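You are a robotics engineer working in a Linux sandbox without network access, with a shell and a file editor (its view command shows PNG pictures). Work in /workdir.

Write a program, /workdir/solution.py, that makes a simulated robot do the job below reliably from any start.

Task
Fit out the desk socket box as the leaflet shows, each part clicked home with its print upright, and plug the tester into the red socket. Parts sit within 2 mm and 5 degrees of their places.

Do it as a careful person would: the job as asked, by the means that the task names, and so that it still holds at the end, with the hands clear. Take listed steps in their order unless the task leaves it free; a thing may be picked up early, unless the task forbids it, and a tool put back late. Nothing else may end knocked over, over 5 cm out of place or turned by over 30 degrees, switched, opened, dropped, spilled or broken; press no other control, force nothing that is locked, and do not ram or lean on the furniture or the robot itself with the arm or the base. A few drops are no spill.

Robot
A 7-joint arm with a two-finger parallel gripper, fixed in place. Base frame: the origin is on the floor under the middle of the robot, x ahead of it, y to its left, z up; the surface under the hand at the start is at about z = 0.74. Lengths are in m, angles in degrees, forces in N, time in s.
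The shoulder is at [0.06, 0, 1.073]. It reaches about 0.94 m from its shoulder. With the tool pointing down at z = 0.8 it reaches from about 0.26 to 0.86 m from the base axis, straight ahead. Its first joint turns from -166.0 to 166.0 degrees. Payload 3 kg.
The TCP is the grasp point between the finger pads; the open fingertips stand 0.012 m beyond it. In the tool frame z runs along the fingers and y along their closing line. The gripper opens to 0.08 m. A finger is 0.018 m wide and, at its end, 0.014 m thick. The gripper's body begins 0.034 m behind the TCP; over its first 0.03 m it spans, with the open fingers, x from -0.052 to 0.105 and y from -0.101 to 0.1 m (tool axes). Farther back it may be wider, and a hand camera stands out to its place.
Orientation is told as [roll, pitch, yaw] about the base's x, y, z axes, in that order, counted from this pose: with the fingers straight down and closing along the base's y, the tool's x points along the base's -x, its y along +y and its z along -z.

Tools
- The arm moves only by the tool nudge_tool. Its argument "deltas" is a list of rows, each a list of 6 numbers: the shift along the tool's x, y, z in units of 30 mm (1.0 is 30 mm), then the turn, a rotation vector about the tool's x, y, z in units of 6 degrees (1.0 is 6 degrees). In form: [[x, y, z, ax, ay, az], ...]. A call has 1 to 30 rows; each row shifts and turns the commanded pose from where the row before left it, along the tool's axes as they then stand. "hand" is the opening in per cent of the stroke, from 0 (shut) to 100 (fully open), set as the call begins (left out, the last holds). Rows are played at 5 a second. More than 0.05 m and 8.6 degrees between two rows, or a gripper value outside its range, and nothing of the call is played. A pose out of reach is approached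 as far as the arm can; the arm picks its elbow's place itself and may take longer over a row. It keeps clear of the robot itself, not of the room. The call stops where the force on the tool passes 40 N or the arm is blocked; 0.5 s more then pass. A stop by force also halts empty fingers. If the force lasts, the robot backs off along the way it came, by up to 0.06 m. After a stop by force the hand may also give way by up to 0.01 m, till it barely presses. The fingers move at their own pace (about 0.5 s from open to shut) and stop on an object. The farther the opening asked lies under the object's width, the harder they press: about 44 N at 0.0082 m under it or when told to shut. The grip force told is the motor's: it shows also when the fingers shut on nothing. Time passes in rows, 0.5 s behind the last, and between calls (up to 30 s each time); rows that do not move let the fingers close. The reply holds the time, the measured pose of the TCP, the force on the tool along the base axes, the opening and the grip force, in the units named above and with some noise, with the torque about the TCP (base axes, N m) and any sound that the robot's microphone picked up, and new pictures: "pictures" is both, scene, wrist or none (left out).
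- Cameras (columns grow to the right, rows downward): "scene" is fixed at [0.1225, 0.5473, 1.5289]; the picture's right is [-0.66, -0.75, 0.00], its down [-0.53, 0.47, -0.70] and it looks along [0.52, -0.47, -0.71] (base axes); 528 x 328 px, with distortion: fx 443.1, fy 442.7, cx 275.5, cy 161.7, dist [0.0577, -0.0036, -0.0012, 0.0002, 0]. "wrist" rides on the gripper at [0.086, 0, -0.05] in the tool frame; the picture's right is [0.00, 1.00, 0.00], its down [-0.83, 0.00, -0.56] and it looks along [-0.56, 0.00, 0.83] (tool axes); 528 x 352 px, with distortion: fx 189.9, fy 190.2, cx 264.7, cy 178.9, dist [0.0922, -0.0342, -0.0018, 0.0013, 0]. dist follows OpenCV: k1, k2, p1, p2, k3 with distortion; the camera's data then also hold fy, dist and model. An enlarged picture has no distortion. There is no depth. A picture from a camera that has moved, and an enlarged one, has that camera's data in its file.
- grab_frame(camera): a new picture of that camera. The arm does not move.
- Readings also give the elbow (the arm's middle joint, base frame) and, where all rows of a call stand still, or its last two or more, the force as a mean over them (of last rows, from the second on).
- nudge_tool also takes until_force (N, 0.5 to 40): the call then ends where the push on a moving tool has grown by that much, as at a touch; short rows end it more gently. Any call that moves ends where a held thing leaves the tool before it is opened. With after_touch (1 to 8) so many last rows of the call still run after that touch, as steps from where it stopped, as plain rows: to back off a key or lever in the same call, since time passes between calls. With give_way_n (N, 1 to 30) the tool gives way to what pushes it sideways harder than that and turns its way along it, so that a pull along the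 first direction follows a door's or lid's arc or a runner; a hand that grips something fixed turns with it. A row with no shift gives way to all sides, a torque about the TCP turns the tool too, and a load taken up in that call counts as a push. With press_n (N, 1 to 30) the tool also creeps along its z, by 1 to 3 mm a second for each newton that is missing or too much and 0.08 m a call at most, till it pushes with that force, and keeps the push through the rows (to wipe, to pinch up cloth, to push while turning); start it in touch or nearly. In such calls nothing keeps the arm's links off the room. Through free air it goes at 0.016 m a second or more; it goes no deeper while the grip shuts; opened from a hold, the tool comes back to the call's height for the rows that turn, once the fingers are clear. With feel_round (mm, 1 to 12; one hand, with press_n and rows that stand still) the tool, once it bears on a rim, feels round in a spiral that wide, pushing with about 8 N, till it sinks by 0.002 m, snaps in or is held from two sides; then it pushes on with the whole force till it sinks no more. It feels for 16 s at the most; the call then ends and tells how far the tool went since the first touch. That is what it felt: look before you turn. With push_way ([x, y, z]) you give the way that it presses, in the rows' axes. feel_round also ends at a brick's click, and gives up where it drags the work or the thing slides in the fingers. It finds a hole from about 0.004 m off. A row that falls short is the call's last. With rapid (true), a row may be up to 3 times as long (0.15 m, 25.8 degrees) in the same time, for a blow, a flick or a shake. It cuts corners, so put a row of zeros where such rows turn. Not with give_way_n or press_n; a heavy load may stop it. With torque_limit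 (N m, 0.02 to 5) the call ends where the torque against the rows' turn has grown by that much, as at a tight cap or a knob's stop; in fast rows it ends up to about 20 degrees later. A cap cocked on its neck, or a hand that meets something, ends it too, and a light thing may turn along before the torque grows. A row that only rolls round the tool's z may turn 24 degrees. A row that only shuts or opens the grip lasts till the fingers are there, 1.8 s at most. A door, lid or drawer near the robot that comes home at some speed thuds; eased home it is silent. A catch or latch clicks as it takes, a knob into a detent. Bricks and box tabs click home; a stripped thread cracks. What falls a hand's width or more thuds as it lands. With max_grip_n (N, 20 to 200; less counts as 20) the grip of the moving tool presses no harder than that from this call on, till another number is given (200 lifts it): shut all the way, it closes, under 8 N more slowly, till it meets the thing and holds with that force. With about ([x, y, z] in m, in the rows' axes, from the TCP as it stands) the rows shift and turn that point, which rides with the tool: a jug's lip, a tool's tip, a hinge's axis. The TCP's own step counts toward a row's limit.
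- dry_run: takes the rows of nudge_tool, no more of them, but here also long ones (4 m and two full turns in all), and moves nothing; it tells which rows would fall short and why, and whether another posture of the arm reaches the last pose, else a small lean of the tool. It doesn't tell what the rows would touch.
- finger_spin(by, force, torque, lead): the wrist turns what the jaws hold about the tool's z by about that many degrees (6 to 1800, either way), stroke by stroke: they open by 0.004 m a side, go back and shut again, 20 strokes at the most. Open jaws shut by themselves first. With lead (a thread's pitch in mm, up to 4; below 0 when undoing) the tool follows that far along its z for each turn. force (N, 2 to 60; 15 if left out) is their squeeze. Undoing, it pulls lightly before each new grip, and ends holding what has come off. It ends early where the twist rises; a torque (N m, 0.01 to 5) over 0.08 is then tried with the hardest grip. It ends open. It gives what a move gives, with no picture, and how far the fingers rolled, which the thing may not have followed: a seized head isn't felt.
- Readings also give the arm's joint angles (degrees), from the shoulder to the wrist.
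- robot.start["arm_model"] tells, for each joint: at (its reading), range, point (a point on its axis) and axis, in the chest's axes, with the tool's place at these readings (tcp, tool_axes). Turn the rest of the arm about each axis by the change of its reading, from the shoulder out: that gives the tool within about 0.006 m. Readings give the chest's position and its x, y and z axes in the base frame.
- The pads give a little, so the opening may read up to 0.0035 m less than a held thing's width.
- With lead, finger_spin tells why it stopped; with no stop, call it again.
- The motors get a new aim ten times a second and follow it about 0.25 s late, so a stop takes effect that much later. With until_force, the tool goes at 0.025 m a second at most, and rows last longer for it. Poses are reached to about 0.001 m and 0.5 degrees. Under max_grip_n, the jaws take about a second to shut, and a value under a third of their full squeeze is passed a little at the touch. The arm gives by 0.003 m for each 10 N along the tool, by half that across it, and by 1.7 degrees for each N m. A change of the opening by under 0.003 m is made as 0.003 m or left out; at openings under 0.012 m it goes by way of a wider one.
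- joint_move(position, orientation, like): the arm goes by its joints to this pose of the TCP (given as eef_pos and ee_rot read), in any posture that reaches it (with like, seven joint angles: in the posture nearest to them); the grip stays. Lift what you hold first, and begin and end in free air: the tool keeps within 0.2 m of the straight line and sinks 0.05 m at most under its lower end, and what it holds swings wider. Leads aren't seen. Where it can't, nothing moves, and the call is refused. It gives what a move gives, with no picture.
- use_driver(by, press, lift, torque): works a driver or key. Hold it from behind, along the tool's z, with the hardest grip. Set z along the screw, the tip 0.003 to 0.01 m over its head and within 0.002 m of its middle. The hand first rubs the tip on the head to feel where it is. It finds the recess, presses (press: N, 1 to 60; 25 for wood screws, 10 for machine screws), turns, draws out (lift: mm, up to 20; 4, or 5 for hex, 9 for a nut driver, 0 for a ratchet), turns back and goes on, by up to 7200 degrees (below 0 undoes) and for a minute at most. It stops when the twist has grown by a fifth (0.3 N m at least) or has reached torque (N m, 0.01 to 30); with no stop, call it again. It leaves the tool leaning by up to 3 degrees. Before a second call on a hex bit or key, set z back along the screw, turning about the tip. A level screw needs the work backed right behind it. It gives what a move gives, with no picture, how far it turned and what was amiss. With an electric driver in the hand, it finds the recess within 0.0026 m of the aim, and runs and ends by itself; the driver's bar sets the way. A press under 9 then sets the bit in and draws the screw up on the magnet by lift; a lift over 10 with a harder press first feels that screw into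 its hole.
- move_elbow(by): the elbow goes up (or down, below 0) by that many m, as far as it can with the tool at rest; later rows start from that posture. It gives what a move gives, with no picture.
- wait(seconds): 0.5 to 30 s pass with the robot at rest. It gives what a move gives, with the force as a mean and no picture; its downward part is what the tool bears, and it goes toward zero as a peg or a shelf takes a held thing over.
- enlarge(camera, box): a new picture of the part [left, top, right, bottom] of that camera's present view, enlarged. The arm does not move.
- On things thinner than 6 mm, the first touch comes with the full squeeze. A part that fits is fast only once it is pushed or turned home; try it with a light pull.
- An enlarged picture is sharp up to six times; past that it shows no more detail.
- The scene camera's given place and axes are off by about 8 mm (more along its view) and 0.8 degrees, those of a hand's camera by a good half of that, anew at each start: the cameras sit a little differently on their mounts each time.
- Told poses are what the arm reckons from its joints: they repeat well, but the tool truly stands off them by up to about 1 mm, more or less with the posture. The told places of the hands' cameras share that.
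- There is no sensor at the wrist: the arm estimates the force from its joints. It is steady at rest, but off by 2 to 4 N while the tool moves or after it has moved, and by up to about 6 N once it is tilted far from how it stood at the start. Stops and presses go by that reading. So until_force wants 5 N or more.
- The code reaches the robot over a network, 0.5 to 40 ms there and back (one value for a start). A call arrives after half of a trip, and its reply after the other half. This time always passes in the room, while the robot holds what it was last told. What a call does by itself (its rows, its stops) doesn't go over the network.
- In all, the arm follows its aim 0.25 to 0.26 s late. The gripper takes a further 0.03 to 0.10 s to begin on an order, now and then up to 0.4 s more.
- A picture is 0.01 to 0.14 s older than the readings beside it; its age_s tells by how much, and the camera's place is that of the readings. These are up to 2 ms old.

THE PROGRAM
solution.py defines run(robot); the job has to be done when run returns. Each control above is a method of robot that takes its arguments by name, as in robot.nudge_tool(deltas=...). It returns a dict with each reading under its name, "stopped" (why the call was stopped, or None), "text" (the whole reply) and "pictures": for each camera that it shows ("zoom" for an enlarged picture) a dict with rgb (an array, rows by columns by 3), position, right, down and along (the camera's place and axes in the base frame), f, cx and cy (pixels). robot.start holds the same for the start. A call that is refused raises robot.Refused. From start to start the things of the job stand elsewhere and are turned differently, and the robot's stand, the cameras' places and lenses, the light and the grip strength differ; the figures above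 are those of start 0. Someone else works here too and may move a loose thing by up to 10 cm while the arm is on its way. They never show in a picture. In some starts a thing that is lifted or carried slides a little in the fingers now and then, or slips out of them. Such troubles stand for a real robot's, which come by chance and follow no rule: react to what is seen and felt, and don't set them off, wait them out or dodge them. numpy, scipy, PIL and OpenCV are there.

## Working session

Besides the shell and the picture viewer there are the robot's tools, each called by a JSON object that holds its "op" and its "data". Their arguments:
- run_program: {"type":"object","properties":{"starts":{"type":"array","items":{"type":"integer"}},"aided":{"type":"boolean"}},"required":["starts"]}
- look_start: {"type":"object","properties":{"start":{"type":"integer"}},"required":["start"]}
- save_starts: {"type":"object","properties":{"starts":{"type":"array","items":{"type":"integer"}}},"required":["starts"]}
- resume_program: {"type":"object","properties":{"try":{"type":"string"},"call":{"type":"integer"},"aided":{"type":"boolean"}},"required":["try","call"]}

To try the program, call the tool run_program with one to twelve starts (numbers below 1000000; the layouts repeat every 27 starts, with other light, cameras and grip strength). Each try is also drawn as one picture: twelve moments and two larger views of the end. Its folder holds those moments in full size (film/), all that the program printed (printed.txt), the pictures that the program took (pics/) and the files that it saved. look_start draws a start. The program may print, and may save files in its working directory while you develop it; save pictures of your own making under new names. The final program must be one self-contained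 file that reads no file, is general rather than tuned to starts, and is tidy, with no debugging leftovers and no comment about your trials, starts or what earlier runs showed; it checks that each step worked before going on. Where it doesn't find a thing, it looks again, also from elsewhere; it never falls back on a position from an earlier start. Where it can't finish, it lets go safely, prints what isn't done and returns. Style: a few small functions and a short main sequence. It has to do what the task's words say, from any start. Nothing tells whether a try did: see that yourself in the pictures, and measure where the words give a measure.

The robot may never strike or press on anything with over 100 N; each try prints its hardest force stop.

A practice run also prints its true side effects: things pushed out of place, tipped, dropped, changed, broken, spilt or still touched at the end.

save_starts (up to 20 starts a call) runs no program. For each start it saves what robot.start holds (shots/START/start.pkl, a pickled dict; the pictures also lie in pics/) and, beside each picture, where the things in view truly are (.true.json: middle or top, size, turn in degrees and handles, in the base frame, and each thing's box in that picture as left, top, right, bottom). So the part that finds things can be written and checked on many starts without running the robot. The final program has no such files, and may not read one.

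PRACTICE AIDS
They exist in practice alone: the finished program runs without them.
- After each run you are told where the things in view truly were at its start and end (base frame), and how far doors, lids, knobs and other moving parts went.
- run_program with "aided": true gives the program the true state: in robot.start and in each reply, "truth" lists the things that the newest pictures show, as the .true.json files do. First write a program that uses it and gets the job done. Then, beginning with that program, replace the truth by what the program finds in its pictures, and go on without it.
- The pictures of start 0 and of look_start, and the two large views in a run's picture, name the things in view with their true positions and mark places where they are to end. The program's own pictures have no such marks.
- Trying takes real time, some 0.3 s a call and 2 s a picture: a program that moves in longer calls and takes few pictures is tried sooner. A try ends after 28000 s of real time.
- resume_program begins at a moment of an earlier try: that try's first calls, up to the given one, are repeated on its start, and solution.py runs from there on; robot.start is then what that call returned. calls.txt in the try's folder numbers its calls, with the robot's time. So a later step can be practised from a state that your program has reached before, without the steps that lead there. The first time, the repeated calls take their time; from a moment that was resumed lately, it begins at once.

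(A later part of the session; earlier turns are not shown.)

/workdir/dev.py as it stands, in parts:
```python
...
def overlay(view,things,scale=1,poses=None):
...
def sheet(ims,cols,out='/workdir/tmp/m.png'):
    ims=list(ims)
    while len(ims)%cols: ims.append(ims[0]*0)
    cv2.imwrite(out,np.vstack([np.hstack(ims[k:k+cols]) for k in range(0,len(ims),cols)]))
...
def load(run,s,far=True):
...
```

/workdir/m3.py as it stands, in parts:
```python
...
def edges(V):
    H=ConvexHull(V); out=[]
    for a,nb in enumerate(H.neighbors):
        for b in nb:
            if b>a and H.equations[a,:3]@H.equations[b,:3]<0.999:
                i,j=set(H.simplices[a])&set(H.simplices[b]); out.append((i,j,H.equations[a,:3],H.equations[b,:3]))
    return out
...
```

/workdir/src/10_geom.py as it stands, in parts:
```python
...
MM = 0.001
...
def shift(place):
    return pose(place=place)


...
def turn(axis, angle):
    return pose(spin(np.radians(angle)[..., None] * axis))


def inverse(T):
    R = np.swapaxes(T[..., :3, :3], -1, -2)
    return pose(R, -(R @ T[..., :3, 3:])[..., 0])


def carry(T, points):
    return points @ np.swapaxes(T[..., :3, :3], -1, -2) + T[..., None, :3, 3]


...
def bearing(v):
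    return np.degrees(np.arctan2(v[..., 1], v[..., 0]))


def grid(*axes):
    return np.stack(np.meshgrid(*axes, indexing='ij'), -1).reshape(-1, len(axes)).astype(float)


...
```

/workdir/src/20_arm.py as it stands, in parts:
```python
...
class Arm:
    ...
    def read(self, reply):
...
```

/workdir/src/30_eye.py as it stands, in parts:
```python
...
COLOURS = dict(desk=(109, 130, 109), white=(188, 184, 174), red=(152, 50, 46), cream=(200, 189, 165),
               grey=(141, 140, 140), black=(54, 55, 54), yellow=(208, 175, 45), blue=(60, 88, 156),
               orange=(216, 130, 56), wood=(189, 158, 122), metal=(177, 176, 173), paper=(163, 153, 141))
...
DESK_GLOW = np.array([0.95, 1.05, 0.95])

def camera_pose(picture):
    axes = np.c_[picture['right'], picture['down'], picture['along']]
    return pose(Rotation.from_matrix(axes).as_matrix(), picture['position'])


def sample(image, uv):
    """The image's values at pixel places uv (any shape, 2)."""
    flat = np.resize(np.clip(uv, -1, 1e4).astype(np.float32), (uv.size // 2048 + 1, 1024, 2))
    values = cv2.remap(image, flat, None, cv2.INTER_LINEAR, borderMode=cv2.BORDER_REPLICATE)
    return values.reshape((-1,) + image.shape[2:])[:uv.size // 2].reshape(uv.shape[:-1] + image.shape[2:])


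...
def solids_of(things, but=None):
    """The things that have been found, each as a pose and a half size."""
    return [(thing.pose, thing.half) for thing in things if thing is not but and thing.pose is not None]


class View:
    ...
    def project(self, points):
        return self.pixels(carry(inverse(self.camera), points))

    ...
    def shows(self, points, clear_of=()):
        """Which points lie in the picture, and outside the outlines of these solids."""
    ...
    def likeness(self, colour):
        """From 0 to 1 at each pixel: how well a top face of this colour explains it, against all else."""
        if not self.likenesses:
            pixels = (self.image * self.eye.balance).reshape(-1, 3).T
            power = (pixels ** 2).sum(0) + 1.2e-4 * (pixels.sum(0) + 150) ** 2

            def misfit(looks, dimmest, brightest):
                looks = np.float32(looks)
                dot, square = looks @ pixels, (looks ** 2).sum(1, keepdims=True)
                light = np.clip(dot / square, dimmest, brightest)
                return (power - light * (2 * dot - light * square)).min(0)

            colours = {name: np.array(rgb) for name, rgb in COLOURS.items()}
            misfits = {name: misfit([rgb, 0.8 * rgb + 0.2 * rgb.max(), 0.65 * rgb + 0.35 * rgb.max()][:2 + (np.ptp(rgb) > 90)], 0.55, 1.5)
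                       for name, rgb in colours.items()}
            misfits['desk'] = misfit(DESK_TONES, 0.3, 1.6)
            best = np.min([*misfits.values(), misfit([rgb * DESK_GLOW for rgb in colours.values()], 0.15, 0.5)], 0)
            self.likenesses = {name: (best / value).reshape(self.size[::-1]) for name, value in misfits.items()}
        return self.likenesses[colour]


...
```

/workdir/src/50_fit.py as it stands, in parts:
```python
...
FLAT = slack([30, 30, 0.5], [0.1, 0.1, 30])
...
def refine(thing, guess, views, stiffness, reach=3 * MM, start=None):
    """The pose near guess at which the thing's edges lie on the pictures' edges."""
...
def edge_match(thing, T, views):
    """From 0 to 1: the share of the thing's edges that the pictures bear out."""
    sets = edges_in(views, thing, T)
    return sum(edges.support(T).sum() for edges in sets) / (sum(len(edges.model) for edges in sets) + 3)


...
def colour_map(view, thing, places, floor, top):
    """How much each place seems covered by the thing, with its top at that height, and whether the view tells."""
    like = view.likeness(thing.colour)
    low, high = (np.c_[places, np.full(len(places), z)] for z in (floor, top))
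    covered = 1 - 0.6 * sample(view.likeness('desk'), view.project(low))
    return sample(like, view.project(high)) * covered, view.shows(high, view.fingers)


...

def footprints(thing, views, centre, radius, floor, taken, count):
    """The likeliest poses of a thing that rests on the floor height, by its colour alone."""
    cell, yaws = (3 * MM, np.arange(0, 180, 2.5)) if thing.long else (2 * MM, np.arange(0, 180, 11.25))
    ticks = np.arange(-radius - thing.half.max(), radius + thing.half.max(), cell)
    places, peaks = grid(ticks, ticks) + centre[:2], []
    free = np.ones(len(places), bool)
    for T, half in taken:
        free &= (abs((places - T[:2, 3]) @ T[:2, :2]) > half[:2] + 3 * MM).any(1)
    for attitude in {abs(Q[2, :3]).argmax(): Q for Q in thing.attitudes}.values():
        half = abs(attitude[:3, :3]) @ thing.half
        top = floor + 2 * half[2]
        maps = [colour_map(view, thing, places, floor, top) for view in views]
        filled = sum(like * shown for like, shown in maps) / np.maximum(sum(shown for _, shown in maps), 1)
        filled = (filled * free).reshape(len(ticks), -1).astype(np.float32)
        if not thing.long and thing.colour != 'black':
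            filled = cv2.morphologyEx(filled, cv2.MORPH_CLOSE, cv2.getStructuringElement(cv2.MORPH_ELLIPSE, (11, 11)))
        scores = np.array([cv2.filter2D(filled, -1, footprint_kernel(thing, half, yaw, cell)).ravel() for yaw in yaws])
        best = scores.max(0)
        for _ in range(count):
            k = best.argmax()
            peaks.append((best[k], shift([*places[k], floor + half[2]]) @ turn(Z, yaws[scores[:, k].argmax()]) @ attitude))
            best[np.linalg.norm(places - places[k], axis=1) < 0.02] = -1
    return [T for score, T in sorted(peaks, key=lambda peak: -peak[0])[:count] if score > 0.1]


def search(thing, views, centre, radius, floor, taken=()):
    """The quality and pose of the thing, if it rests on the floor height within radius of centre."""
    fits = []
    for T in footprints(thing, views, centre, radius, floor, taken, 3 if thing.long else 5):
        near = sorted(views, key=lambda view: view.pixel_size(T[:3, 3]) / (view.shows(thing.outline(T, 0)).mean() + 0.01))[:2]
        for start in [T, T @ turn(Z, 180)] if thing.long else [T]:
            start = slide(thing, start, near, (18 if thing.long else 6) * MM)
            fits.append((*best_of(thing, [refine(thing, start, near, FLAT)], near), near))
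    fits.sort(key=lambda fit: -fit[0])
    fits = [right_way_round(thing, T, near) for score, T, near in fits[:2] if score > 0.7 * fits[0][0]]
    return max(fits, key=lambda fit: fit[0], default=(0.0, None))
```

```bash
cd /workdir && cat src/60_desk.py src/70_plan.py src/80_cell.py src/exp.py; cat dev.py t4.py
```

```text
# ---------------------------------------------------------------- room on the desk

def body_points():
    """Points on the underside of the gripper's body, its side box and its camera, in the tool's frame."""
    pieces = [([(-22, -34), (0, -34), (22, -34), *grid([-32, 32], [-50, -72, -95])], np.linspace(-103, 103, 17)),
              ([(-40, -43), (-52, -43), (-52, -61), (-52, -80)], (-17, 0, 17)),
              ([(97, -49), (107, -66), (78, -62), (88, -80), (55, -76)], (-22, 0, 22))]
    return np.array([(x, y, z) for section, across in pieces for x, z in section for y in across]) * MM


def finger_points(width):
    x, y, z, side = grid([-1, 0, 1], [0, 0.5, 1], [12, 5, -2, -9, -17, -25, -34], [-1, 1]).T
    root = np.clip((4 - z) / 38, 0, 1)
    return np.c_[x * (9 + 3 * root), side * (y * (14 + 12 * root) + width / 2 / MM), z] * MM


BODY = body_points()
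ARM_RADIUS = 0.06


class Desk:
    """The desk's height, the things on it, and a map of where it is bare (above 0) or cluttered (below)."""
    CELL, CELLS = 3 * MM, 400

    def __init__(self, things):
        self.things, self.height = things, DESK_GUESS
        self.corner, self.bare = np.zeros(2), np.zeros((self.CELLS, self.CELLS), np.float32)

    def settle_on(self, box):
        self.height = box.foot(box.pose)
        self.corner = box.pose[:2, 3] - self.CELL * self.CELLS / 2

    def note(self, view):
        ticks = np.arange(self.CELLS) * self.CELL
        points = np.c_[grid(ticks, ticks) + self.corner, np.full(self.bare.size, self.height + 2 * MM)]
        shown = view.shows(points, view.fingers + [(T, half + 4 * MM) for T, half in solids_of(self.things)])
        green = sample(view.likeness('desk'), view.project(points[shown]))
        self.bare.ravel()[shown] = self.bare.ravel()[shown] / 2 + np.minimum(2 * green, 1) - 0.5

    def bareness(self, points):
        return sample(self.bare, (points[..., 1::-1] - self.corner[::-1]) / self.CELL)

    def obstacles(self, but):
        """The solids to keep clear of. The leaflet counts with the space behind it."""
        solids = []
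        for thing in self.things:
            if thing is not but and thing.pose is not None:
                low, high = thing.corners.min(0), thing.corners.max(0)
                if thing.name == 'leaflet':
                    low, high = low - [0.01, 0, 0.15], high + [0.01, 0.01, 0.003]
                if thing.name == 'box':
                    low, high = low - 4 * MM * X, high + 4 * MM * X
                solids.append((thing.pose @ shift((low + high) / 2), (high - low) / 2))
        return solids

    def distances(self, points, but=None):
        """From each point to the desk's top and to each obstacle near by, along a new first axis."""
        result, flat = [points[..., 2] - self.height], points.reshape(-1, 3)
        middle, spread = flat.mean(0), np.linalg.norm(np.ptp(flat, axis=0)) / 2 + 0.1
        for T, half in self.obstacles(but):
            if np.linalg.norm(T[:3, 3] - middle) < spread + np.linalg.norm(half):
                beyond = np.maximum(abs((points - T[:3, 3]) @ T[:3, :3]) - half, 0)
                result.append(np.sqrt((beyond ** 2).sum(-1)))
        return np.array(result)

    def crowding(self, tools, width, thing):
        """For each tool pose, a cost that grows as the hand nears anything but the thing it is for."""
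        fingers = carry(tools, finger_points(width))
        room = np.minimum(self.distances(fingers, thing).min(-1, keepdims=True).reshape(-1, len(tools)), 1)
        body = self.distances(carry(tools, BODY), thing).min(-1) - 3 * MM
        cost = np.exp(-room / (3 * MM)).sum(0) + 2 * np.exp(-body / (8 * MM)).sum(0)
        on_clutter = ((self.bareness(fingers) < -0.2) & (fingers[..., 2] < self.height + 9 * MM)).any(1)
        blocked = (room[0] < 1.5 * MM) | (room[1:] < 1.2 * MM).any(0) | (body < 3 * MM).any(0)
        return np.where(blocked, np.inf, cost + 4 * on_clutter)


# ---------------------------------------------------------------- planning a move of one part

PAD = grid(np.linspace(-7.5, 7.5, 5), [0], np.linspace(-6.5, 10.5, 6)) * MM
TILTS = (0, 10, -10, 20, -20, 30, -30, 40, -40, 45, 50)
Plan = collections.namedtuple('Plan', 'cost grip span opening goal')


def levelled(T):
    """The four quarter turns that bring a frame's z nearest to upright."""
    return QUARTER_TURNS[np.argsort(-(T @ QUARTER_TURNS)[:, 2, 2], kind='stable')[:4]]


def tilt_of(tool):
    return np.degrees(np.arctan2(tool[..., 2, 0], -tool[..., 2, 2]))


def grasps(thing, T):
    """For each attitude of the hand to a thing at T: tool poses in the thing's frame, their costs, the span."""
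    for Q, (middle, half) in itertools.product(levelled(T), thing.handles):
        half = half @ abs(Q[:3, :3])
        if half[1] > 0.031:
            continue
        along = np.linspace(-1, 1, 7) * min(half[0] * 0.75, 15 * MM)
        places = grid(along, [0], half[2] + np.arange(-12, 8, 1.5) * MM)
        for tilt in TILTS:
            grips = shift(places) @ hand_turn(0, tilt)
            overlap = (np.clip((half - abs(carry(grips, PAD))) / (3 * MM) + 0.5, 0, 1)).prod(2).mean(1)
            roomy = (abs(carry(grips, BODY)) > half + 5 * MM).any(2).all(1) & (overlap > 0.15)
            costs = 2.5 * (1 - np.minimum(overlap / 0.8, 1)) ** 2 + (places[:, 0] / 0.025) ** 2 + (tilt / 60) ** 2
            if roomy.any():
                yield shift(middle) @ Q @ grips[roomy], costs[roomy] + 3 * abs(Q[2, 1]), 2 * half[1]


class Planner:
    """Chooses how to take a part, and where to put it next."""

    def __init__(self, kinematics, desk):
        self.kinematics, self.desk = kinematics, desk

    def strain(self, tool, thing):
        """The cost of the arm's posture at this tool pose and above it."""
        posture, low = self.kinematics.solve(tool)
        if posture is None:
            return np.inf
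        above, high = self.kinematics.solve(raised(tool, 0.09), posture)
        room = self.desk.distances(self.kinematics.forward(posture[None])[1][0], thing).min() - ARM_RADIUS
        if above is None or abs(above - posture).max() > 50 or room < 0.015:
            return np.inf
        return (low + high) / 4 + np.exp(-room / 0.02)

    def picks(self, thing, T):
        """The ways to take the thing at T, cheapest first."""
        found = []
        for grips, costs, span in grasps(thing, T):
            for margin, extra in ((0.018, 0), (0.008, 0.5)):
                total = costs + extra + self.desk.crowding(T @ grips, span + margin, thing)
                if total.min() < 4:
                    break
            if np.isfinite(total.min()):
                total += self.strain(T @ grips[total.argmin()], thing)
                found.append(Plan(total, grips, span, span + margin, None))
        return sorted((pick for pick in found if np.isfinite(pick.cost.min())), key=lambda pick: pick.cost.min())

    def best(self, thing, picks, goals, tilts=(-50, 50)):
        """The cheapest plan that takes the thing to one of the goals, given as (cost, pose), or None."""
        best = Plan(np.inf, None, 0, 0, None)
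        pairs = [(pick.cost.min() + cost, pick, cost, goal) for pick in picks for cost, goal in goals]
        for least, pick, cost, goal in sorted(pairs, key=lambda pair: pair[0]):
            if least >= best.cost:
                break
            tools = goal @ pick.grip
            if tilts[0] <= tilt_of(tools[0]) <= tilts[1] and abs(tools[0, 2, 1]) < 0.5:
                total = pick.cost + cost + self.desk.crowding(tools, pick.span + 0.008, thing)
                k = total.argmin()
                if total[k] < best.cost:
                    plan = pick._replace(cost=total[k] + self.strain(tools[k], thing), grip=pick.grip[k], goal=goal)
                    best = plan if plan.cost < best.cost else best
        return best if best.goal is not None else None

    def stands(self, thing, T, block):
        """Poses on the block in which the thing is a quarter turn nearer to upright."""
        top = block.pose @ shift(block.half[2] * Z)
        if T[2, 2] < -0.7:
            return [(0, thing.resting(top @ turn(Z, yaw) @ turn(axis, 90), top[2, 3]))
                    for yaw in range(0, 360, 30) for axis in (X, Y)]
        yaws = (0, 180) if thing.name == 'tester' else range(0, 360, 30)
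        return [(0, top @ turn(Z, yaw) @ shift(thing.half[2] * Z)) for yaw in yaws]

    def spots(self, thing, T):
        """Poses on bare desk, in easy reach, in which the thing rests on the same side as at T."""
        side, goals = inverse(levelled(T)[0]), []
        radii, angles = grid(np.arange(0.42, 0.71, 0.04), np.arange(-60, 105, 4)).T
        places = self.kinematics.shoulder * [1, 1, 0] + radii[:, None] * turn(Z, angles)[:, :3, 0]
        half = abs(side[:3, :3]) @ thing.half
        patch = grid(*(np.linspace(-h - 0.025, h + 0.025, int(h / 0.004) + 9) for h in half[:2]), [0])
        for yaw in range(0, 360, 30):
            flat = shift(places + self.desk.height * Z) @ turn(Z, yaw)
            fits = (self.desk.bareness(carry(flat, patch)) > 0.2).all(1)
            if fits.any():
                room = self.desk.distances(carry(flat[fits], patch[::3]), thing)[1:].min((0, 2), initial=1)
                costs = 4 * np.exp(-room / 0.03) + 2 * np.linalg.norm(places[fits, :2] - T[:2, 3], axis=1)
                costs += ((radii[fits] - 0.58) / 0.1) ** 2
                goals += [(costs[k], thing.resting(flat[fits][k] @ side, self.desk.height))
                          for k in np.argsort(costs)[:3] if room[k] > 0]
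        return goals

    def onward(self, thing, T, picks, homes, block):
        """A plan that fits the thing if it stands upright at T, or else turns it up on the block."""
        if T[2, 2] > 0.7:
            return self.best(thing, picks, homes, (-11, 21))
        return self.best(thing, picks, self.stands(thing, T, block))

    def next_move(self, thing, homes, block):
        """The plan for the thing as it lies. Where it lies badly, it is first moved to a better spot."""
        picks = self.picks(thing, thing.pose)
        direct = self.onward(thing, thing.pose, picks, homes, block)
        if direct and direct.cost < 6:
            return direct
        spots = self.spots(thing, thing.pose)
        for _ in range(12):
            aside = self.best(thing, picks[:4], spots)
            if not aside:
                break
            then = self.onward(thing, aside.goal, self.picks(thing, aside.goal), homes, block)
            if then and then.cost < min(6.5, direct.cost - 1.5 if direct else np.inf):
                return aside
            spots = [spot for spot in spots if gap(spot[1], aside.goal)[1] > 1]
        if not direct:
            raise Setback(f'there is no way to take the {thing.name}')
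        return direct


# ---------------------------------------------------------------- getting about and looking

class Cell:
    """The robot at its desk."""

    def __init__(self, robot):
        self.things = make_things()
        self.arm = Arm(robot)
        self.eye = Eye(robot, self.arm, self.things.values())
        self.desk = Desk(self.things.values())
        self.kinematics = self.arm.kinematics
        self.planner = Planner(self.kinematics, self.desk)
        self.held, self.grip = None, None
        self.fitted = []
        scene = camera_pose(robot.start['pictures']['scene'])
        self.work_bearing = bearing(scene[:3, 3] - scene[:3, 2] * (scene[2, 3] - DESK_GUESS) / scene[2, 2]
                                    - self.kinematics.shoulder)

    def hand_points(self):
        load = [carry(inverse(self.grip), self.held.corners)] if self.held else []
        return np.vstack([BODY, finger_points(self.arm.width), *load])

    def room(self, postures):
        """The least distance of the arm, the hand and its load from anything, at each posture."""
        tools, balls = self.kinematics.forward(postures)
        return np.minimum(self.desk.distances(carry(tools, self.hand_points()), self.held).min((0, 2)),
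                          self.desk.distances(balls, self.held).min((0, 2)) - ARM_RADIUS)

    def aloft(self, tool, height):
        return raised(tool, max(0, self.desk.height + height - carry(tool, self.hand_points())[:, 2].min()))

    def drawn_in(self, tool):
        angle = bearing(tool[:3, 3] - self.kinematics.shoulder)
        place = self.kinematics.shoulder * [1, 1, 0] + 0.5 * turn(Z, angle)[:3, 0] + (self.desk.height + 0.25) * Z
        return shift(place) @ hand_turn(bearing(tool[:3, 1]) - 90)


def swing_is_clear(cell, start, end):
    postures = np.linspace(start, end, 24)
    path = cell.kinematics.forward(postures)[0][:, :3, 3]
    stray = np.linalg.norm(path - np.linspace(path[0], path[-1], 24), axis=1).max()
    room = cell.room(postures)
    return stray < 0.19 and path[:, 2].min() > min(path[[0, -1], 2]) - 0.04 and room.min() > min(0.022, *room[[0, -1]] - MM)


def route(cell, target):
    """Poses and postures that lead from above the hand to above the target, clear of everything."""
    here, solve = cell.arm.aim, cell.kinematics.solve
    final = solve(target)[0]
    for detour, height in itertools.product((0, 1, 2), (0.085, 0.12, 0.17)):
        start, end = cell.aloft(here, height), cell.aloft(target, height)
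        between = [[], [cell.drawn_in(moved(start, step_between(start, end) / 2))],
                   [cell.drawn_in(start), cell.drawn_in(end)]][detour]
        postures = [solve(start, cell.arm.posture)[0], *(solve(T)[0] for T in between), solve(end, final)[0]]
        if not detour and postures[0] is None:
            start, postures[0] = here, cell.arm.posture
        if all(q is not None for q in postures) and all(swing_is_clear(cell, *pair) for pair in zip(postures, postures[1:])):
            return [start, *between, end], postures
    raise Setback('there is no clear way for the arm')


def travel(cell, target):
    """Up, across and down to the target."""
    arm, (poses, postures) = cell.arm, route(cell, target)
    moves = [lambda: gap(arm.aim, poses[0])[0] < MM or arm.glide(poses[0]),
             *(lambda T=T, q=q: arm.swing(T, q) for T, q in zip(poses[1:], postures[1:])),
             lambda: gap(arm.aim, target)[0] < MM or arm.glide(target)]
    if not all(move() for move in moves):
        raise Setback(f'the arm was stopped: {arm.stopped}')


def go_to_any(cell, tools, costs):
    """Travel to the tool pose that costs least, counting the arm's strain and its way."""
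    choices = []
    for tool, cost in zip(tools, costs):
        posture, strain = cell.kinematics.solve(tool)
        if posture is not None and cell.room(posture[None])[0] > 0.03:
            choices.append((cost + strain / 2 + abs(posture - cell.arm.posture).max() / 250, tool))
    for _, tool in sorted(choices, key=lambda choice: choice[0])[:3]:
        try:
            return travel(cell, tool)
        except Setback:
            continue
    raise Setback('no viewpoint is in reach')


def overview(cell, point, distance=0.52):
    """A picture of the desk round a point, from high up."""
    angle = bearing(point - cell.kinematics.shoulder)
    yaws, tilts = grid([0, -20, 20], [17, 8, 26, -2]).T
    go_to_any(cell, cell.eye.tool_pose(hand_turn(angle + yaws, tilts), point, distance), abs(yaws) / 20 + abs(tilts - 17) / 9)
    return cell.eye.enlarge(cell.eye.size * [0.13, 0], cell.eye.size * [0.87, 0.74])


def find_box(cell):
    box = cell.things['box']
    for turned in (-7, -40, 25, -70):
        point = cell.kinematics.shoulder * [1, 1, 0] + 0.62 * turn(Z, cell.work_bearing + turned)[:3, 0] + DESK_GUESS * Z
        try:
            view = overview(cell, point)
        except Setback:
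            continue
        cell.eye.balance_on_desk(view)
        _, rough = search(box, [view], point, 0.35, DESK_GUESS)
        if rough is not None:
            score, T = search(box, [cell.eye.look(box.outline(rough, 0.04))], rough[:3, 3], 0.02, DESK_GUESS)
            if score > 0.6:
                box.pose = T
                return
    raise Setback('the box is not to be seen')


def measure_box(cell):
    """Look at the box from several sides, to learn its pose and how the camera sits on the hand."""
    box, views = cell.things['box'], []
    ahead = bearing(box.pose[:3, 3] - cell.kinematics.shoulder)
    for yaw, tilt, distance in ((0, 30, 0.24), (-85, 5, 0.22), (0, -5, 0.22), (85, 5, 0.22)):
        yaws, tilts = grid([0, -15, 15], [0, 10, -10]).T
        tools = cell.eye.tool_pose(hand_turn(ahead + yaw + yaws, tilt + tilts), box.pose[:3, 3] + 0.02 * Z, distance)
        go_to_any(cell, tools, (abs(yaws) + abs(tilts)) / 10)
        views.append(cell.eye.look(box.outline(box.pose, 0.01)))
        calibrate(box, views)
    calibrate(box, views)
    cell.desk.settle_on(box)


import pickle, sys, time
LOG = []
def _enlarge(self, low, high):
    reply = self.robot.enlarge(camera='wrist', box=[int(v) for v in (*low, *high)])
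    LOG.append(dict(tag=sys._getframe(1).f_code.co_name + '/' + sys._getframe(2).f_code.co_name, pic=reply['pictures']['zoom'], tool=self.arm.tool, w=self.arm.width, truth=reply.get('truth'), corr=self.correction.copy()))
    return View(self, reply['pictures']['zoom'])
Eye.enlarge = _enlarge
def run(robot):
    np.set_printoptions(precision=4, suppress=True)
    cell = Cell(robot)
    try:
        find_box(cell); measure_box(cell)
        box = cell.things['box']
        print(box.pose[:3,3], bearing(box.pose[:3,0]), step_between(np.eye(4), cell.eye.correction)*1000)
        for x in (-0.2, 0.0, 0.22):
            overview(cell, carry(box.pose, np.array([[x, -0.045, -0.02]]))[0])
        truth = LOG[-2]['truth']
        for t in truth:
            if 'leaf' in t['name']: continue
            c = np.array(t['centre']); c[1] += 0
            yaws, tilts = grid(np.arange(0, 360, 45), [-10, 5, 20]).T
            rng = np.random.default_rng(int(c[0]*1000))
            try: go_to_any(cell, cell.eye.tool_pose(hand_turn(yaws, tilts), c, 0.22), rng.random(len(yaws)) + (c[0]**2+c[1]**2 > 0.75**2) * 5 * (abs((yaws - bearing(c) + 180) % 360 - 180) > 50))
            except Setback as e: print(t['name'], e); continue
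            cell.eye.look(c + SIGNS * (max(t['size']) / 2 + 0.012)); LOG[-1]['tag'] = t['name']
        r = robot.enlarge(camera='scene', box=[0,0,528,328]); 
    finally:
        pickle.dump(LOG, open('log.pkl', 'wb'))
# dev helpers: offline views from logs, overlays
import pickle, time, json, glob, types, numpy as np, cv2
src=''.join(open(f).read() for f in sorted(glob.glob('/workdir/src/[0-9][0-9]_*.py')))
exec(compile(src,'sol','exec'))
np.set_printoptions(precision=3,suppress=True,linewidth=200)
def fake_eye(things):
    e=Eye.__new__(Eye); e.things=list(things.values()); e.correction=np.eye(4); e.balance=np.ones(3,np.float32); e.arm=types.SimpleNamespace(tool=np.eye(4),width=0.08); return e
def mkview(eye,l):
    eye.arm.tool=l['tool'] if 'tool' in l else pose(l['R'],l['p']); eye.arm.width=l.get('w',0.08); return View(eye,l['pic'])
def overlay(view,things,scale=1,poses=None):
    im=np.ascontiguousarray(np.clip(view.image,0,255).astype(np.uint8)[:352,:,::-1])
    im=cv2.resize(im,None,fx=scale,fy=scale,interpolation=cv2.INTER_CUBIC)
    for k,t in enumerate(things):
        T=t.pose if poses is None else poses[k]
        if T is None: continue
        e=Edges(view,t,T)
        if not len(e.model): continue
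        s=e.support(T)
        for p,o in zip(view.project(carry(T,e.model[:,0])),s):
            cv2.circle(im,tuple(np.int32(((p+0.5)*scale-0.5)*16)),12,(255,0,255) if o>0.5 else (255,255,0),-1,cv2.LINE_AA,4)
    out=np.zeros((int(352*scale),int(528*scale),3),np.uint8); out[:im.shape[0],:im.shape[1]]=im[:out.shape[0],:out.shape[1]]
    return out
def sheet(ims,cols,out='/workdir/tmp/m.png'):
    ims=list(ims)
    while len(ims)%cols: ims.append(ims[0]*0)
    cv2.imwrite(out,np.vstack([np.hstack(ims[k:k+cols]) for k in range(0,len(ims),cols)]))
NAMES={'white socket module':'white','red socket module':'red','switch module':'switch','charger module':'charger','data module':'data','yellow network jack':'yellow','blue network jack':'blue','socket box bezel':'bezel','socket tester':'tester'}
def truth_pose(th,t):
    n=NAMES[t['name']]; T=shift(t['centre'])@turn(Z,t['yaw'])
    if t['tilt']>45: T=T@(turn(X,90)@shift([0,0,0.0095]) if n=='tester' else turn(Y,-90))
    if n=='switch': T=T@shift([0,0,-0.001])
    return n,T
def load(run,s,far=True):
    L=pickle.load(open(f'/workdir/runs/{run}_start{s}/log.pkl','rb'))
    th=make_things(); eye=fake_eye(th); V=[mkview(eye,l) for l in L]; eye.balance_on_desk(V[0]); box=th['box']
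    C=V[0].camera; c=C[:3,3]+C[:3,2]*0.5
    q,T=search(box,[V[0]],c,0.35,0.74); q2,box.pose=search(box,[V[1]],T[:3,3],0.02,0.74)
    for k in range(3,7): calibrate(box,V[1:k])
    calibrate(box,V[1:6])
    return L,th,eye,V
from dev import *
import sys
ims=[]
for s in eval(sys.argv[2]):
    L,th,eye,V=load(sys.argv[1],s); box=th['box']; T=box.pose
    truth={}
    for l in L:
        for t in l['truth']:
            if t['name'] in NAMES: n,P=truth_pose(th,t); truth[n]=P
    out=f'{s}'; t=time.time(); views=V[6:9]
    for n in ['bezel','block','red','yellow','blue','tester','data','white','charger','switch']:
        taken=solids_of([th['box'],th['bezel']],th[n])
        q,P=search(th[n],views,T[:3,3]-0.05*T[:3,1],0.42,T[2,3]-0.02,taken); th[n].pose=P
        e=np.linalg.norm(P[:2,3]-truth[n][:2,3])*1000 if n in truth and P is not None else 0
        w='' if n not in truth or P is None or P[:3,2]@truth[n][:3,2]>0.9 else '!'
        out+=f' {n} {q:.2f}/{e:.0f}{w}'
    print(out,round(time.time()-t,1)); out='  close'
    for l,v in zip(L,V):
        if l['tag'] in NAMES:
            n=NAMES[l['tag']]; t=th[n]; T0=refine(t,slide(t,t.pose,[v],0.006),[v],FLAT); q,P=right_way_round(t,T0,[v]); t.pose=P
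            qs=sorted([quality(t,refine(t,t.resting(P@Q,t.foot(P)),[v],FLAT),[v]) for Q in t.lookalikes if Q[2,2]<0.5]+[0])[-1]
            w='' if P[:3,2]@truth[n][:3,2]>0.9 else '!'
            out+=f' {n} {q:.2f}({qs:.2f}) e{edge_match(t,P,[v]):.2f}{w}'; ims.append(overlay(v,[t]))
    print(out)
sheet([cv2.resize(i,None,fx=1/3,fy=1/3,interpolation=cv2.INTER_AREA) for i in ims],9)
```

View /workdir/start0/pics/000_scene.png

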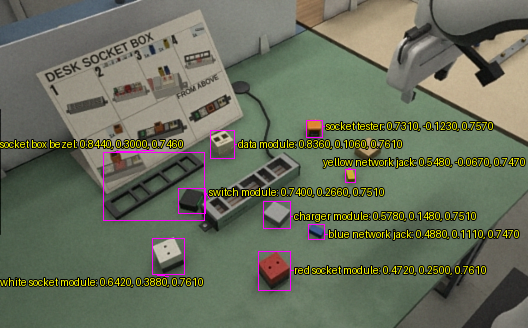

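```bash
cd /workdir && sed -i "s/misfit(DESK_TONES, 0.3, 1.6)/misfit(DESK_TONES, 0.42, 1.6)/" src/30_eye.py && time python3 t4.py 009 "[0,1,2,7,8,10]"; cat shots/0/pics/*scene*.true.json | head -c 3000; ls runs
```

```text
0 bezel 0.86/2 block 0.85/0 red 0.87/2 yellow 0.87/2 blue 0.92/1! tester 0.73/3 data 0.85/3 white 0.90/1 charger 0.95/2 switch 0.91/2! 8.3
  close white 0.94(0.78) e0.94 red 0.89(0.81) e0.95 switch 0.87(0.85) e0.86 charger 0.97(0.93) e0.95 data 0.90(0.77) e0.98 yellow 0.91(0.87) e0.94 blue 0.93(0.92) e0.89 bezel 0.91(0.00) e0.95 tester 0.80(0.62) e0.92
1 bezel 0.82/0 block 0.91/0 red 0.87/1 yellow 0.82/1 blue 0.87/2 tester 0.72/1 data 0.81/1 white 0.87/1 charger 0.89/2 switch 0.90/1 8.5
  close white 0.93(0.76) e0.90 red 0.89(0.79) e0.96 switch 0.93(0.88) e0.90 charger 0.94(0.89) e0.93 data 0.87(0.72) e0.94 yellow 0.92(0.91) e0.90 blue 0.93(0.81) e0.91 bezel 0.89(0.00) e0.94 tester 0.75(0.64) e0.88
2 bezel 0.85/2 block 0.91/0 red 0.83/3 yellow 0.87/1! blue 0.88/2! tester 0.77/1 data 0.75/1 white 0.86/3 charger 0.88/3 switch 0.90/3 8.8
  close white 0.94(0.86) e0.92 red 0.88(0.60) e0.96 switch 0.91(0.70) e0.95 charger 0.95(0.92) e0.94 data 0.89(0.76) e0.98 yellow 0.95(0.94) e0.91 blue 0.92(0.92) e0.93! bezel 0.80(0.00) e0.84 tester 0.83(0.76) e0.90
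7 bezel 0.81/1 block 0.85/0 red 0.87/1 yellow 0.87/2 blue 0.86/1 tester 0.74/2 data 0.61/779! white 0.86/1 charger 0.85/1 switch 0.92/1 8.8
  close white 0.88(0.83) e0.86 red 0.77(0.71) e0.88 switch 0.89(0.80) e0.95 charger 0.95(0.79) e0.94 data 0.00(0.00) e0.00! yellow 0.89(0.70) e0.94 blue 0.94(0.88) e0.94 bezel 0.88(0.00) e0.93 tester 0.78(0.65) e0.88
8 bezel 0.83/3 block 0.76/0 red 0.84/3 yellow 0.69/7! blue 0.83/1 tester 0.72/2 data 0.74/1 white 0.84/2 charger 0.83/2! switch 0.84/1! 8.8
  close white 0.91(0.69) e0.92 red 0.89(0.79) e0.95 switch 0.95(0.90) e0.96 charger 0.93(0.90) e0.91 data 0.90(0.77) e0.97 yellow 0.62(0.24) e0.51! blue 0.93(0.82) e0.93 bezel 0.88(0.00) e0.89 tester 0.84(0.75) e0.90
10 bezel 0.88/1 block 0.91/0 red 0.92/2 yellow 0.84/2 blue 0.88/2 tester 0.73/2 data 0.87/2 white 0.90/2 charger 0.92/2 switch 0.95/2! 8.3
  close white 0.94(0.86) e0.92 red 0.85(0.69) e0.93 switch 0.96(0.96) e0.94! charger 0.91(0.87) e0.93 data 0.91(0.78) e0.97 yellow 0.92(0.90) e0.91 blue 0.95(0.92) e0.94 bezel 0.85(0.00) e0.94 tester 0.87(0.76) e0.90
{"time_s": 0.0, "things": [{"name": "white socket module", "centre": [0.642, 0.388, 0.761], "size": [0.045, 0.045, 0.042], "yaw": 168.0, "tilt": 0, "foot_top_z": [0.74, 0.782], "box": [152, 238, 184, 274]}, {"name": "red socket module", "centre": [0.472, 0.25, 0.761], "size": [0.045, 0.045, 0.042], "yaw": 83.0, "tilt": 0, "foot_top_z": [0.74, 0.782], "box": [258, 251, 290, 290]}, {"name": "switch module", "centre": [0.74, 0.266, 0.751], "size": [0.022, 0.045, 0.044], "yaw": 31.0, "tilt": 90, "foot_top_z": [0.74, 0.762], "box": [178, 188, 205, 213]}, {"name": "charger module", "centre": [0.578, 0.148, 0.751], "size": [0.022, 0.045, 0.042], "yaw": 102.0, "tilt": 90, "foot_top_z": [0.74, 0.762], "box": [263, 201, 290, 228]},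 {"name": "data module", "centre": [0.836, 0.106, 0.761], "size": [0.045, 0.045, 0.042], "yaw": -99.0, "tilt": 0, "foot_top_z": [0.74, 0.782], "box": [210, 130, 234, 158]}, {"name": "yellow network jack", "centre": [0.548, -0.067, 0.747], "size": [0.015, 0.017, 0.031], "yaw": 144.0, "tilt": 90, "foot_top_z": [0.74, 0.755], "box": [345, 169, 355, 182]}, {"name": "blue network jack", "centre": [0.488, 0.111, 0.747], "size": [0.015, 0.017, 0.031], "yaw": -164.0, "tilt": 90, "foot_top_z": [0.74, 0.755], "box": [308, 224, 324, 239]}, {"name": "socket box bezel", "centre": [0.844, 0.3, 0.746], "size": [0.244, 0.058, 0.012], "yaw": 92.0, "tilt": 0, "foot_top_z": [0.74, 0.752], "box": [103, 152, 204, 220]}, {"name": "socket tester", "centre": [0.731, -0.123, 0.757], "size": [0.038, 0.034, 0.055], "yaw": -131.0, "tilt": 90, "foot_top_z": [0.74, 0.774], "box": [306, 120, 322, 137]}]}002_start0
003_start0
005_start0
006_start0
007_start0
008_start0
008_start1
008_start10
008_start11
008_start2
008_start3
008_start4
008_start5
008_start6
008_start7
008_start8
008_start9
009_start0
009_start1
009_start10
009_start11
009_start2
009_start3
009_start4
009_start5
009_start6
009_start7
009_start8
009_start9
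real	1m9.329s
user	1m40.949s
sys	0m0.447s
```

```bash
cd /workdir && ls shots/0/pics; python3 - <<'E'
import cv2,glob,numpy as np
ims=[]
for s in range(20):
    f=glob.glob(f'shots/{s}/pics/*scene.png')[0]
    im=cv2.imread(f); ims.append(cv2.resize(im[0:230],None,fx=0.75,fy=0.75,interpolation=cv2.INTER_AREA))
cv2.imwrite('tmp/m.png',np.vstack([np.hstack(ims[k:k+4]) for k in range(0,20,4)]))
E
```

```text
000_scene.json
000_scene.png
000_scene.true.json
000_wrist.json
000_wrist.png
000_wrist.true.json
```

View /workdir/tmp/m.png

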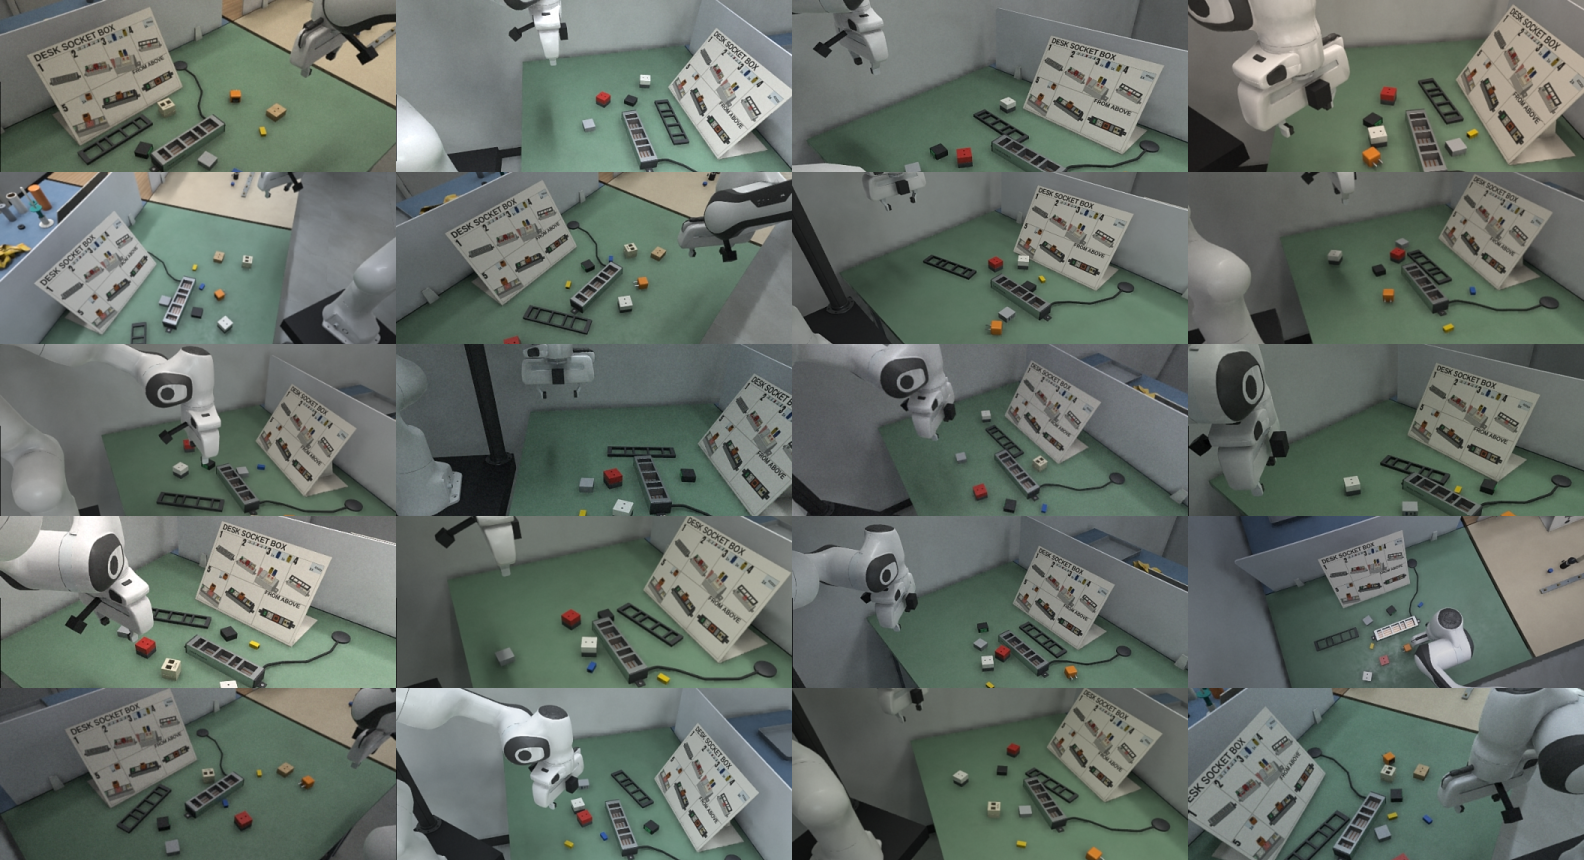

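```bash
cd /workdir && python3 - <<'E'
import pickle,cv2,numpy as np
ims=[]
for s in [0,1,7,8]:
    L=pickle.load(open(f'runs/009_start{s}/log.pkl','rb'))
    for k in (0,6,7,8):
        im=L[k]['pic']['rgb'][:,:,::-1]; ims.append(cv2.resize(im,(396,264),interpolation=cv2.INTER_AREA))
cv2.imwrite('tmp/m.png',np.vstack([np.hstack(ims[k:k+4]) for k in range(0,16,4)]))
print(L[0]['pic']['rgb'].shape, [t['name'] for t in L[7]['truth']])
E
```

```text
(354, 528, 3) ['white socket module', 'red socket module', 'switch module', 'charger module', 'data module', 'yellow network jack', 'blue network jack', 'socket box bezel', 'socket tester']
```

View /workdir/tmp/m.png

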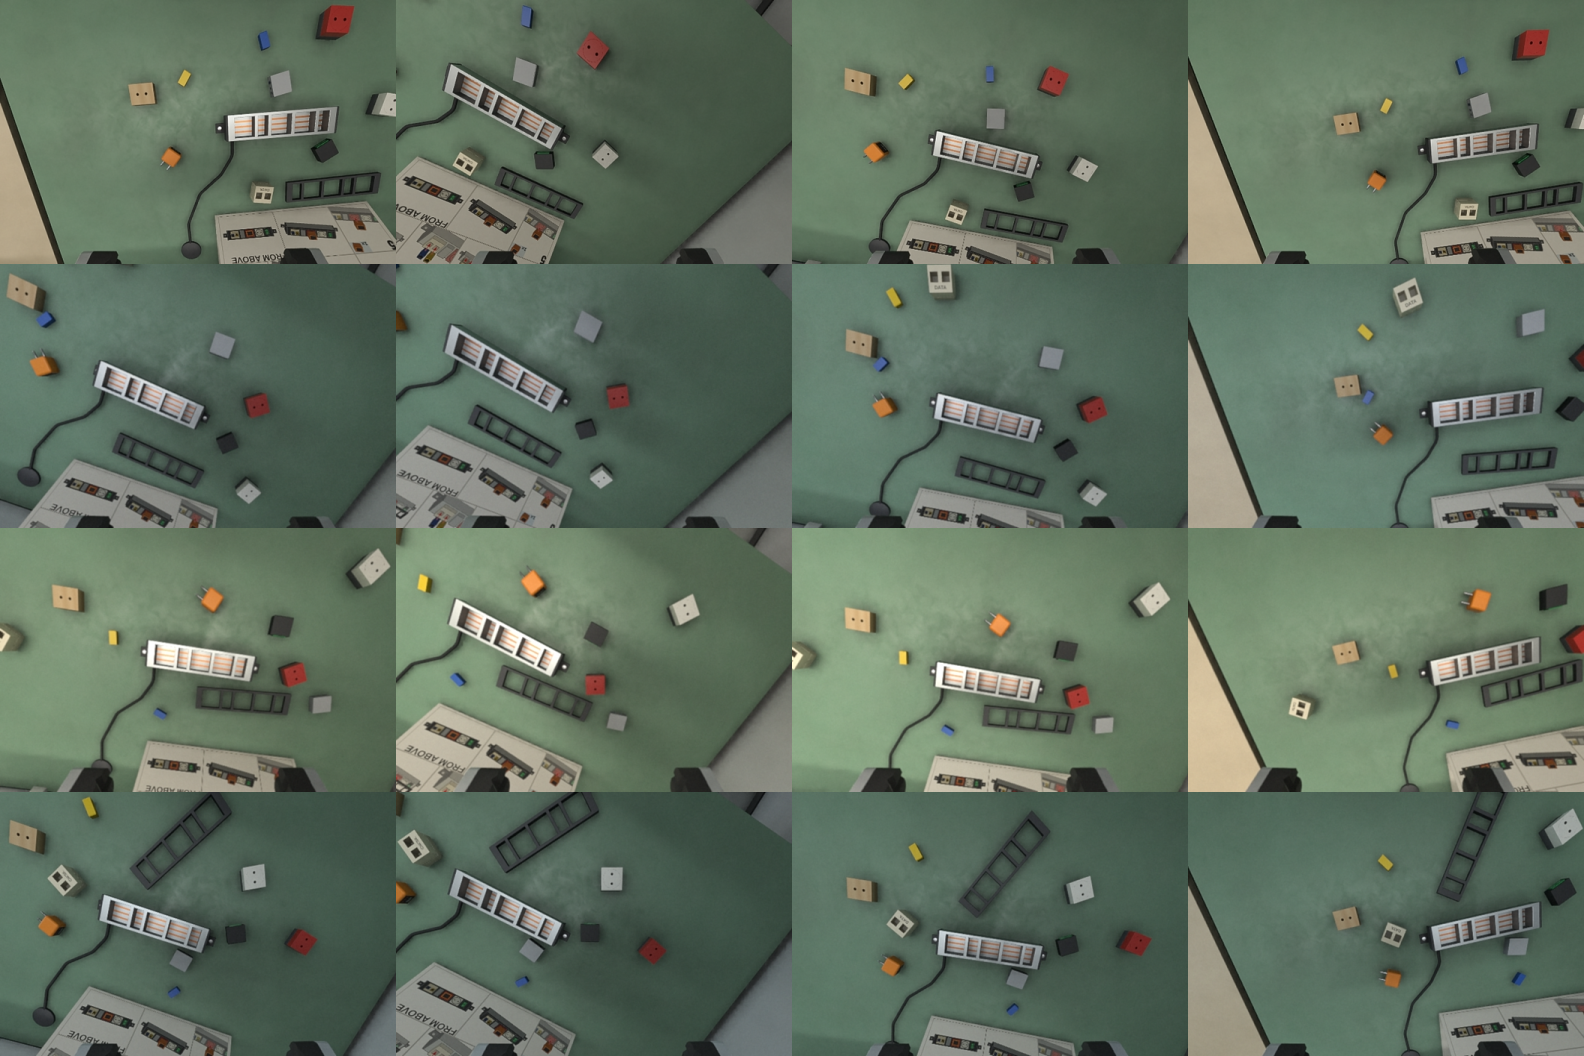

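```bash
cd /workdir && python3 - <<'E'
import re
s=open('src/30_eye.py').read()
old=s[s.index("            colours = {name: np.array(rgb)"):s.index("            misfits['desk']")]
new='''            misfits = {name: misfit(with_glare(np.array(rgb)), 0.55, 1.5) for name, rgb in COLOURS.items()}
'''
s=s.replace(old,new)
s=s.replace("misfit([rgb * DESK_GLOW for rgb in colours.values()], 0.15, 0.5)], 0)","misfit(DESK_GLOW * [*COLOURS.values()], 0.15, 0.5)], 0)")
s=s.replace('''def camera_pose(picture):''','''def with_glare(rgb):
    return [rgb + share * (rgb.max() - rgb) for share in ((0, 0.2, 0.35) if np.ptp(rgb) > 90 else (0, 0.2))]


def camera_pose(picture):''')
open('src/30_eye.py','w').write(s)

s=open('src/50_fit.py').read()
s=s.replace('''    return sample(like, view.project(high)) * covered, view.shows(high, view.fingers)
''','''    screens = view.fingers + solids_of(other for other in view.eye.things if other.colour == 'paper')
    return sample(like, view.project(high)) * covered, view.shows(high, screens)
''')
s=s.replace("def footprints(thing, views, centre, radius, floor, taken, count):","def footprints(thing, views, centre, radius, floor, count):")
s=s.replace('''    for T, half in taken:
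        free &= (abs((places - T[:2, 3]) @ T[:2, :2]) > half[:2] + 3 * MM).any(1)
''','''    for T, half in solids_of(views[0].eye.things, thing):
        free &= (abs(carry(inverse(T), np.c_[places, np.full(len(places), floor + 6 * MM)])) > half + 2 * MM).any(1)
''')
s=s.replace("def search(thing, views, centre, radius, floor, taken=()):","def search(thing, views, centre, radius, floor):")
s=s.replace("footprints(thing, views, centre, radius, floor, taken, 3 if thing.long else 5)","footprints(thing, views, centre, radius, floor, 3 if thing.long else 5)")
open('src/50_fit.py','w').write(s)
E
cat > t6.py <<'E'
from dev import *
import sys
def leaflet_pose(leaflet, box, views):
    x, y, yaw = grid(np.arange(-0.25, 0.25, 0.012), np.arange(0.12, 0.4, 0.008), np.arange(-21, 22, 3)).T
    feet = box.pose @ shift(np.c_[x, y, np.full(len(x), -box.half[2])]) @ turn(Z, yaw)
    poses = feet @ turn(X, 60) @ shift(leaflet.half[1] * Y)
    rim, score = leaflet.edges[::7, 0] * [1, 1, 0], 0
    for view, side in itertools.product(views, (-1, 1)):
        points = carry(poses, rim * (1 + side * 7 * MM / leaflet.half))
        paper = sample(view.likeness('paper') - view.likeness('desk'), view.project(points))
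        score -= side * (paper * view.shows(points, view.fingers)).sum(1)
    T = refine(leaflet, poses[score.argmax()], views, FLAT, 10 * MM)
    return edge_match(leaflet, T, views), T
ims=[]
for s in eval(sys.argv[2]):
    L,th,eye,V=load(sys.argv[1],s); box=th['box']; lf=th['leaflet']
    for views in ([V[0]],V[6:9]):
        t=time.time(); q,T=leaflet_pose(lf,box,views); R=inverse(box.pose)@T@shift(-lf.half[1]*Y)
        print(s,round(q,2),R[:3,3],round(bearing(R[:3,0]),1),round(time.time()-t,1))
    lf.pose=T; ims.append(overlay(V[6],[lf,box]))
sheet(ims,3)
E
python3 t6.py 009 "[0,1,2,7,8,10]"
```

```text
0 0.72 [-0.046  0.234 -0.02 ] -0.3 0.2
0 0.7 [-0.046  0.234 -0.02 ] 0.4 0.7
1 0.89 [-0.071  0.241 -0.02 ] 1.9 0.2
1 0.89 [-0.072  0.241 -0.019] 1.9 0.6
2 0.86 [-0.012  0.252 -0.02 ] -0.6 0.2
2 0.82 [-0.014  0.251 -0.02 ] -0.6 0.6
7 0.94 [-0.096  0.241 -0.02 ] 0.5 0.2
7 0.78 [-0.096  0.241 -0.02 ] 0.4 0.6
8 0.71 [-0.078  0.232 -0.02 ] -4.8 0.2
8 0.63 [-0.076  0.232 -0.02 ] -3.9 0.6
10 0.93 [-0.16   0.194 -0.02 ] 1.7 0.2
10 0.71 [-0.162  0.192 -0.02 ] 0.6 0.6
```

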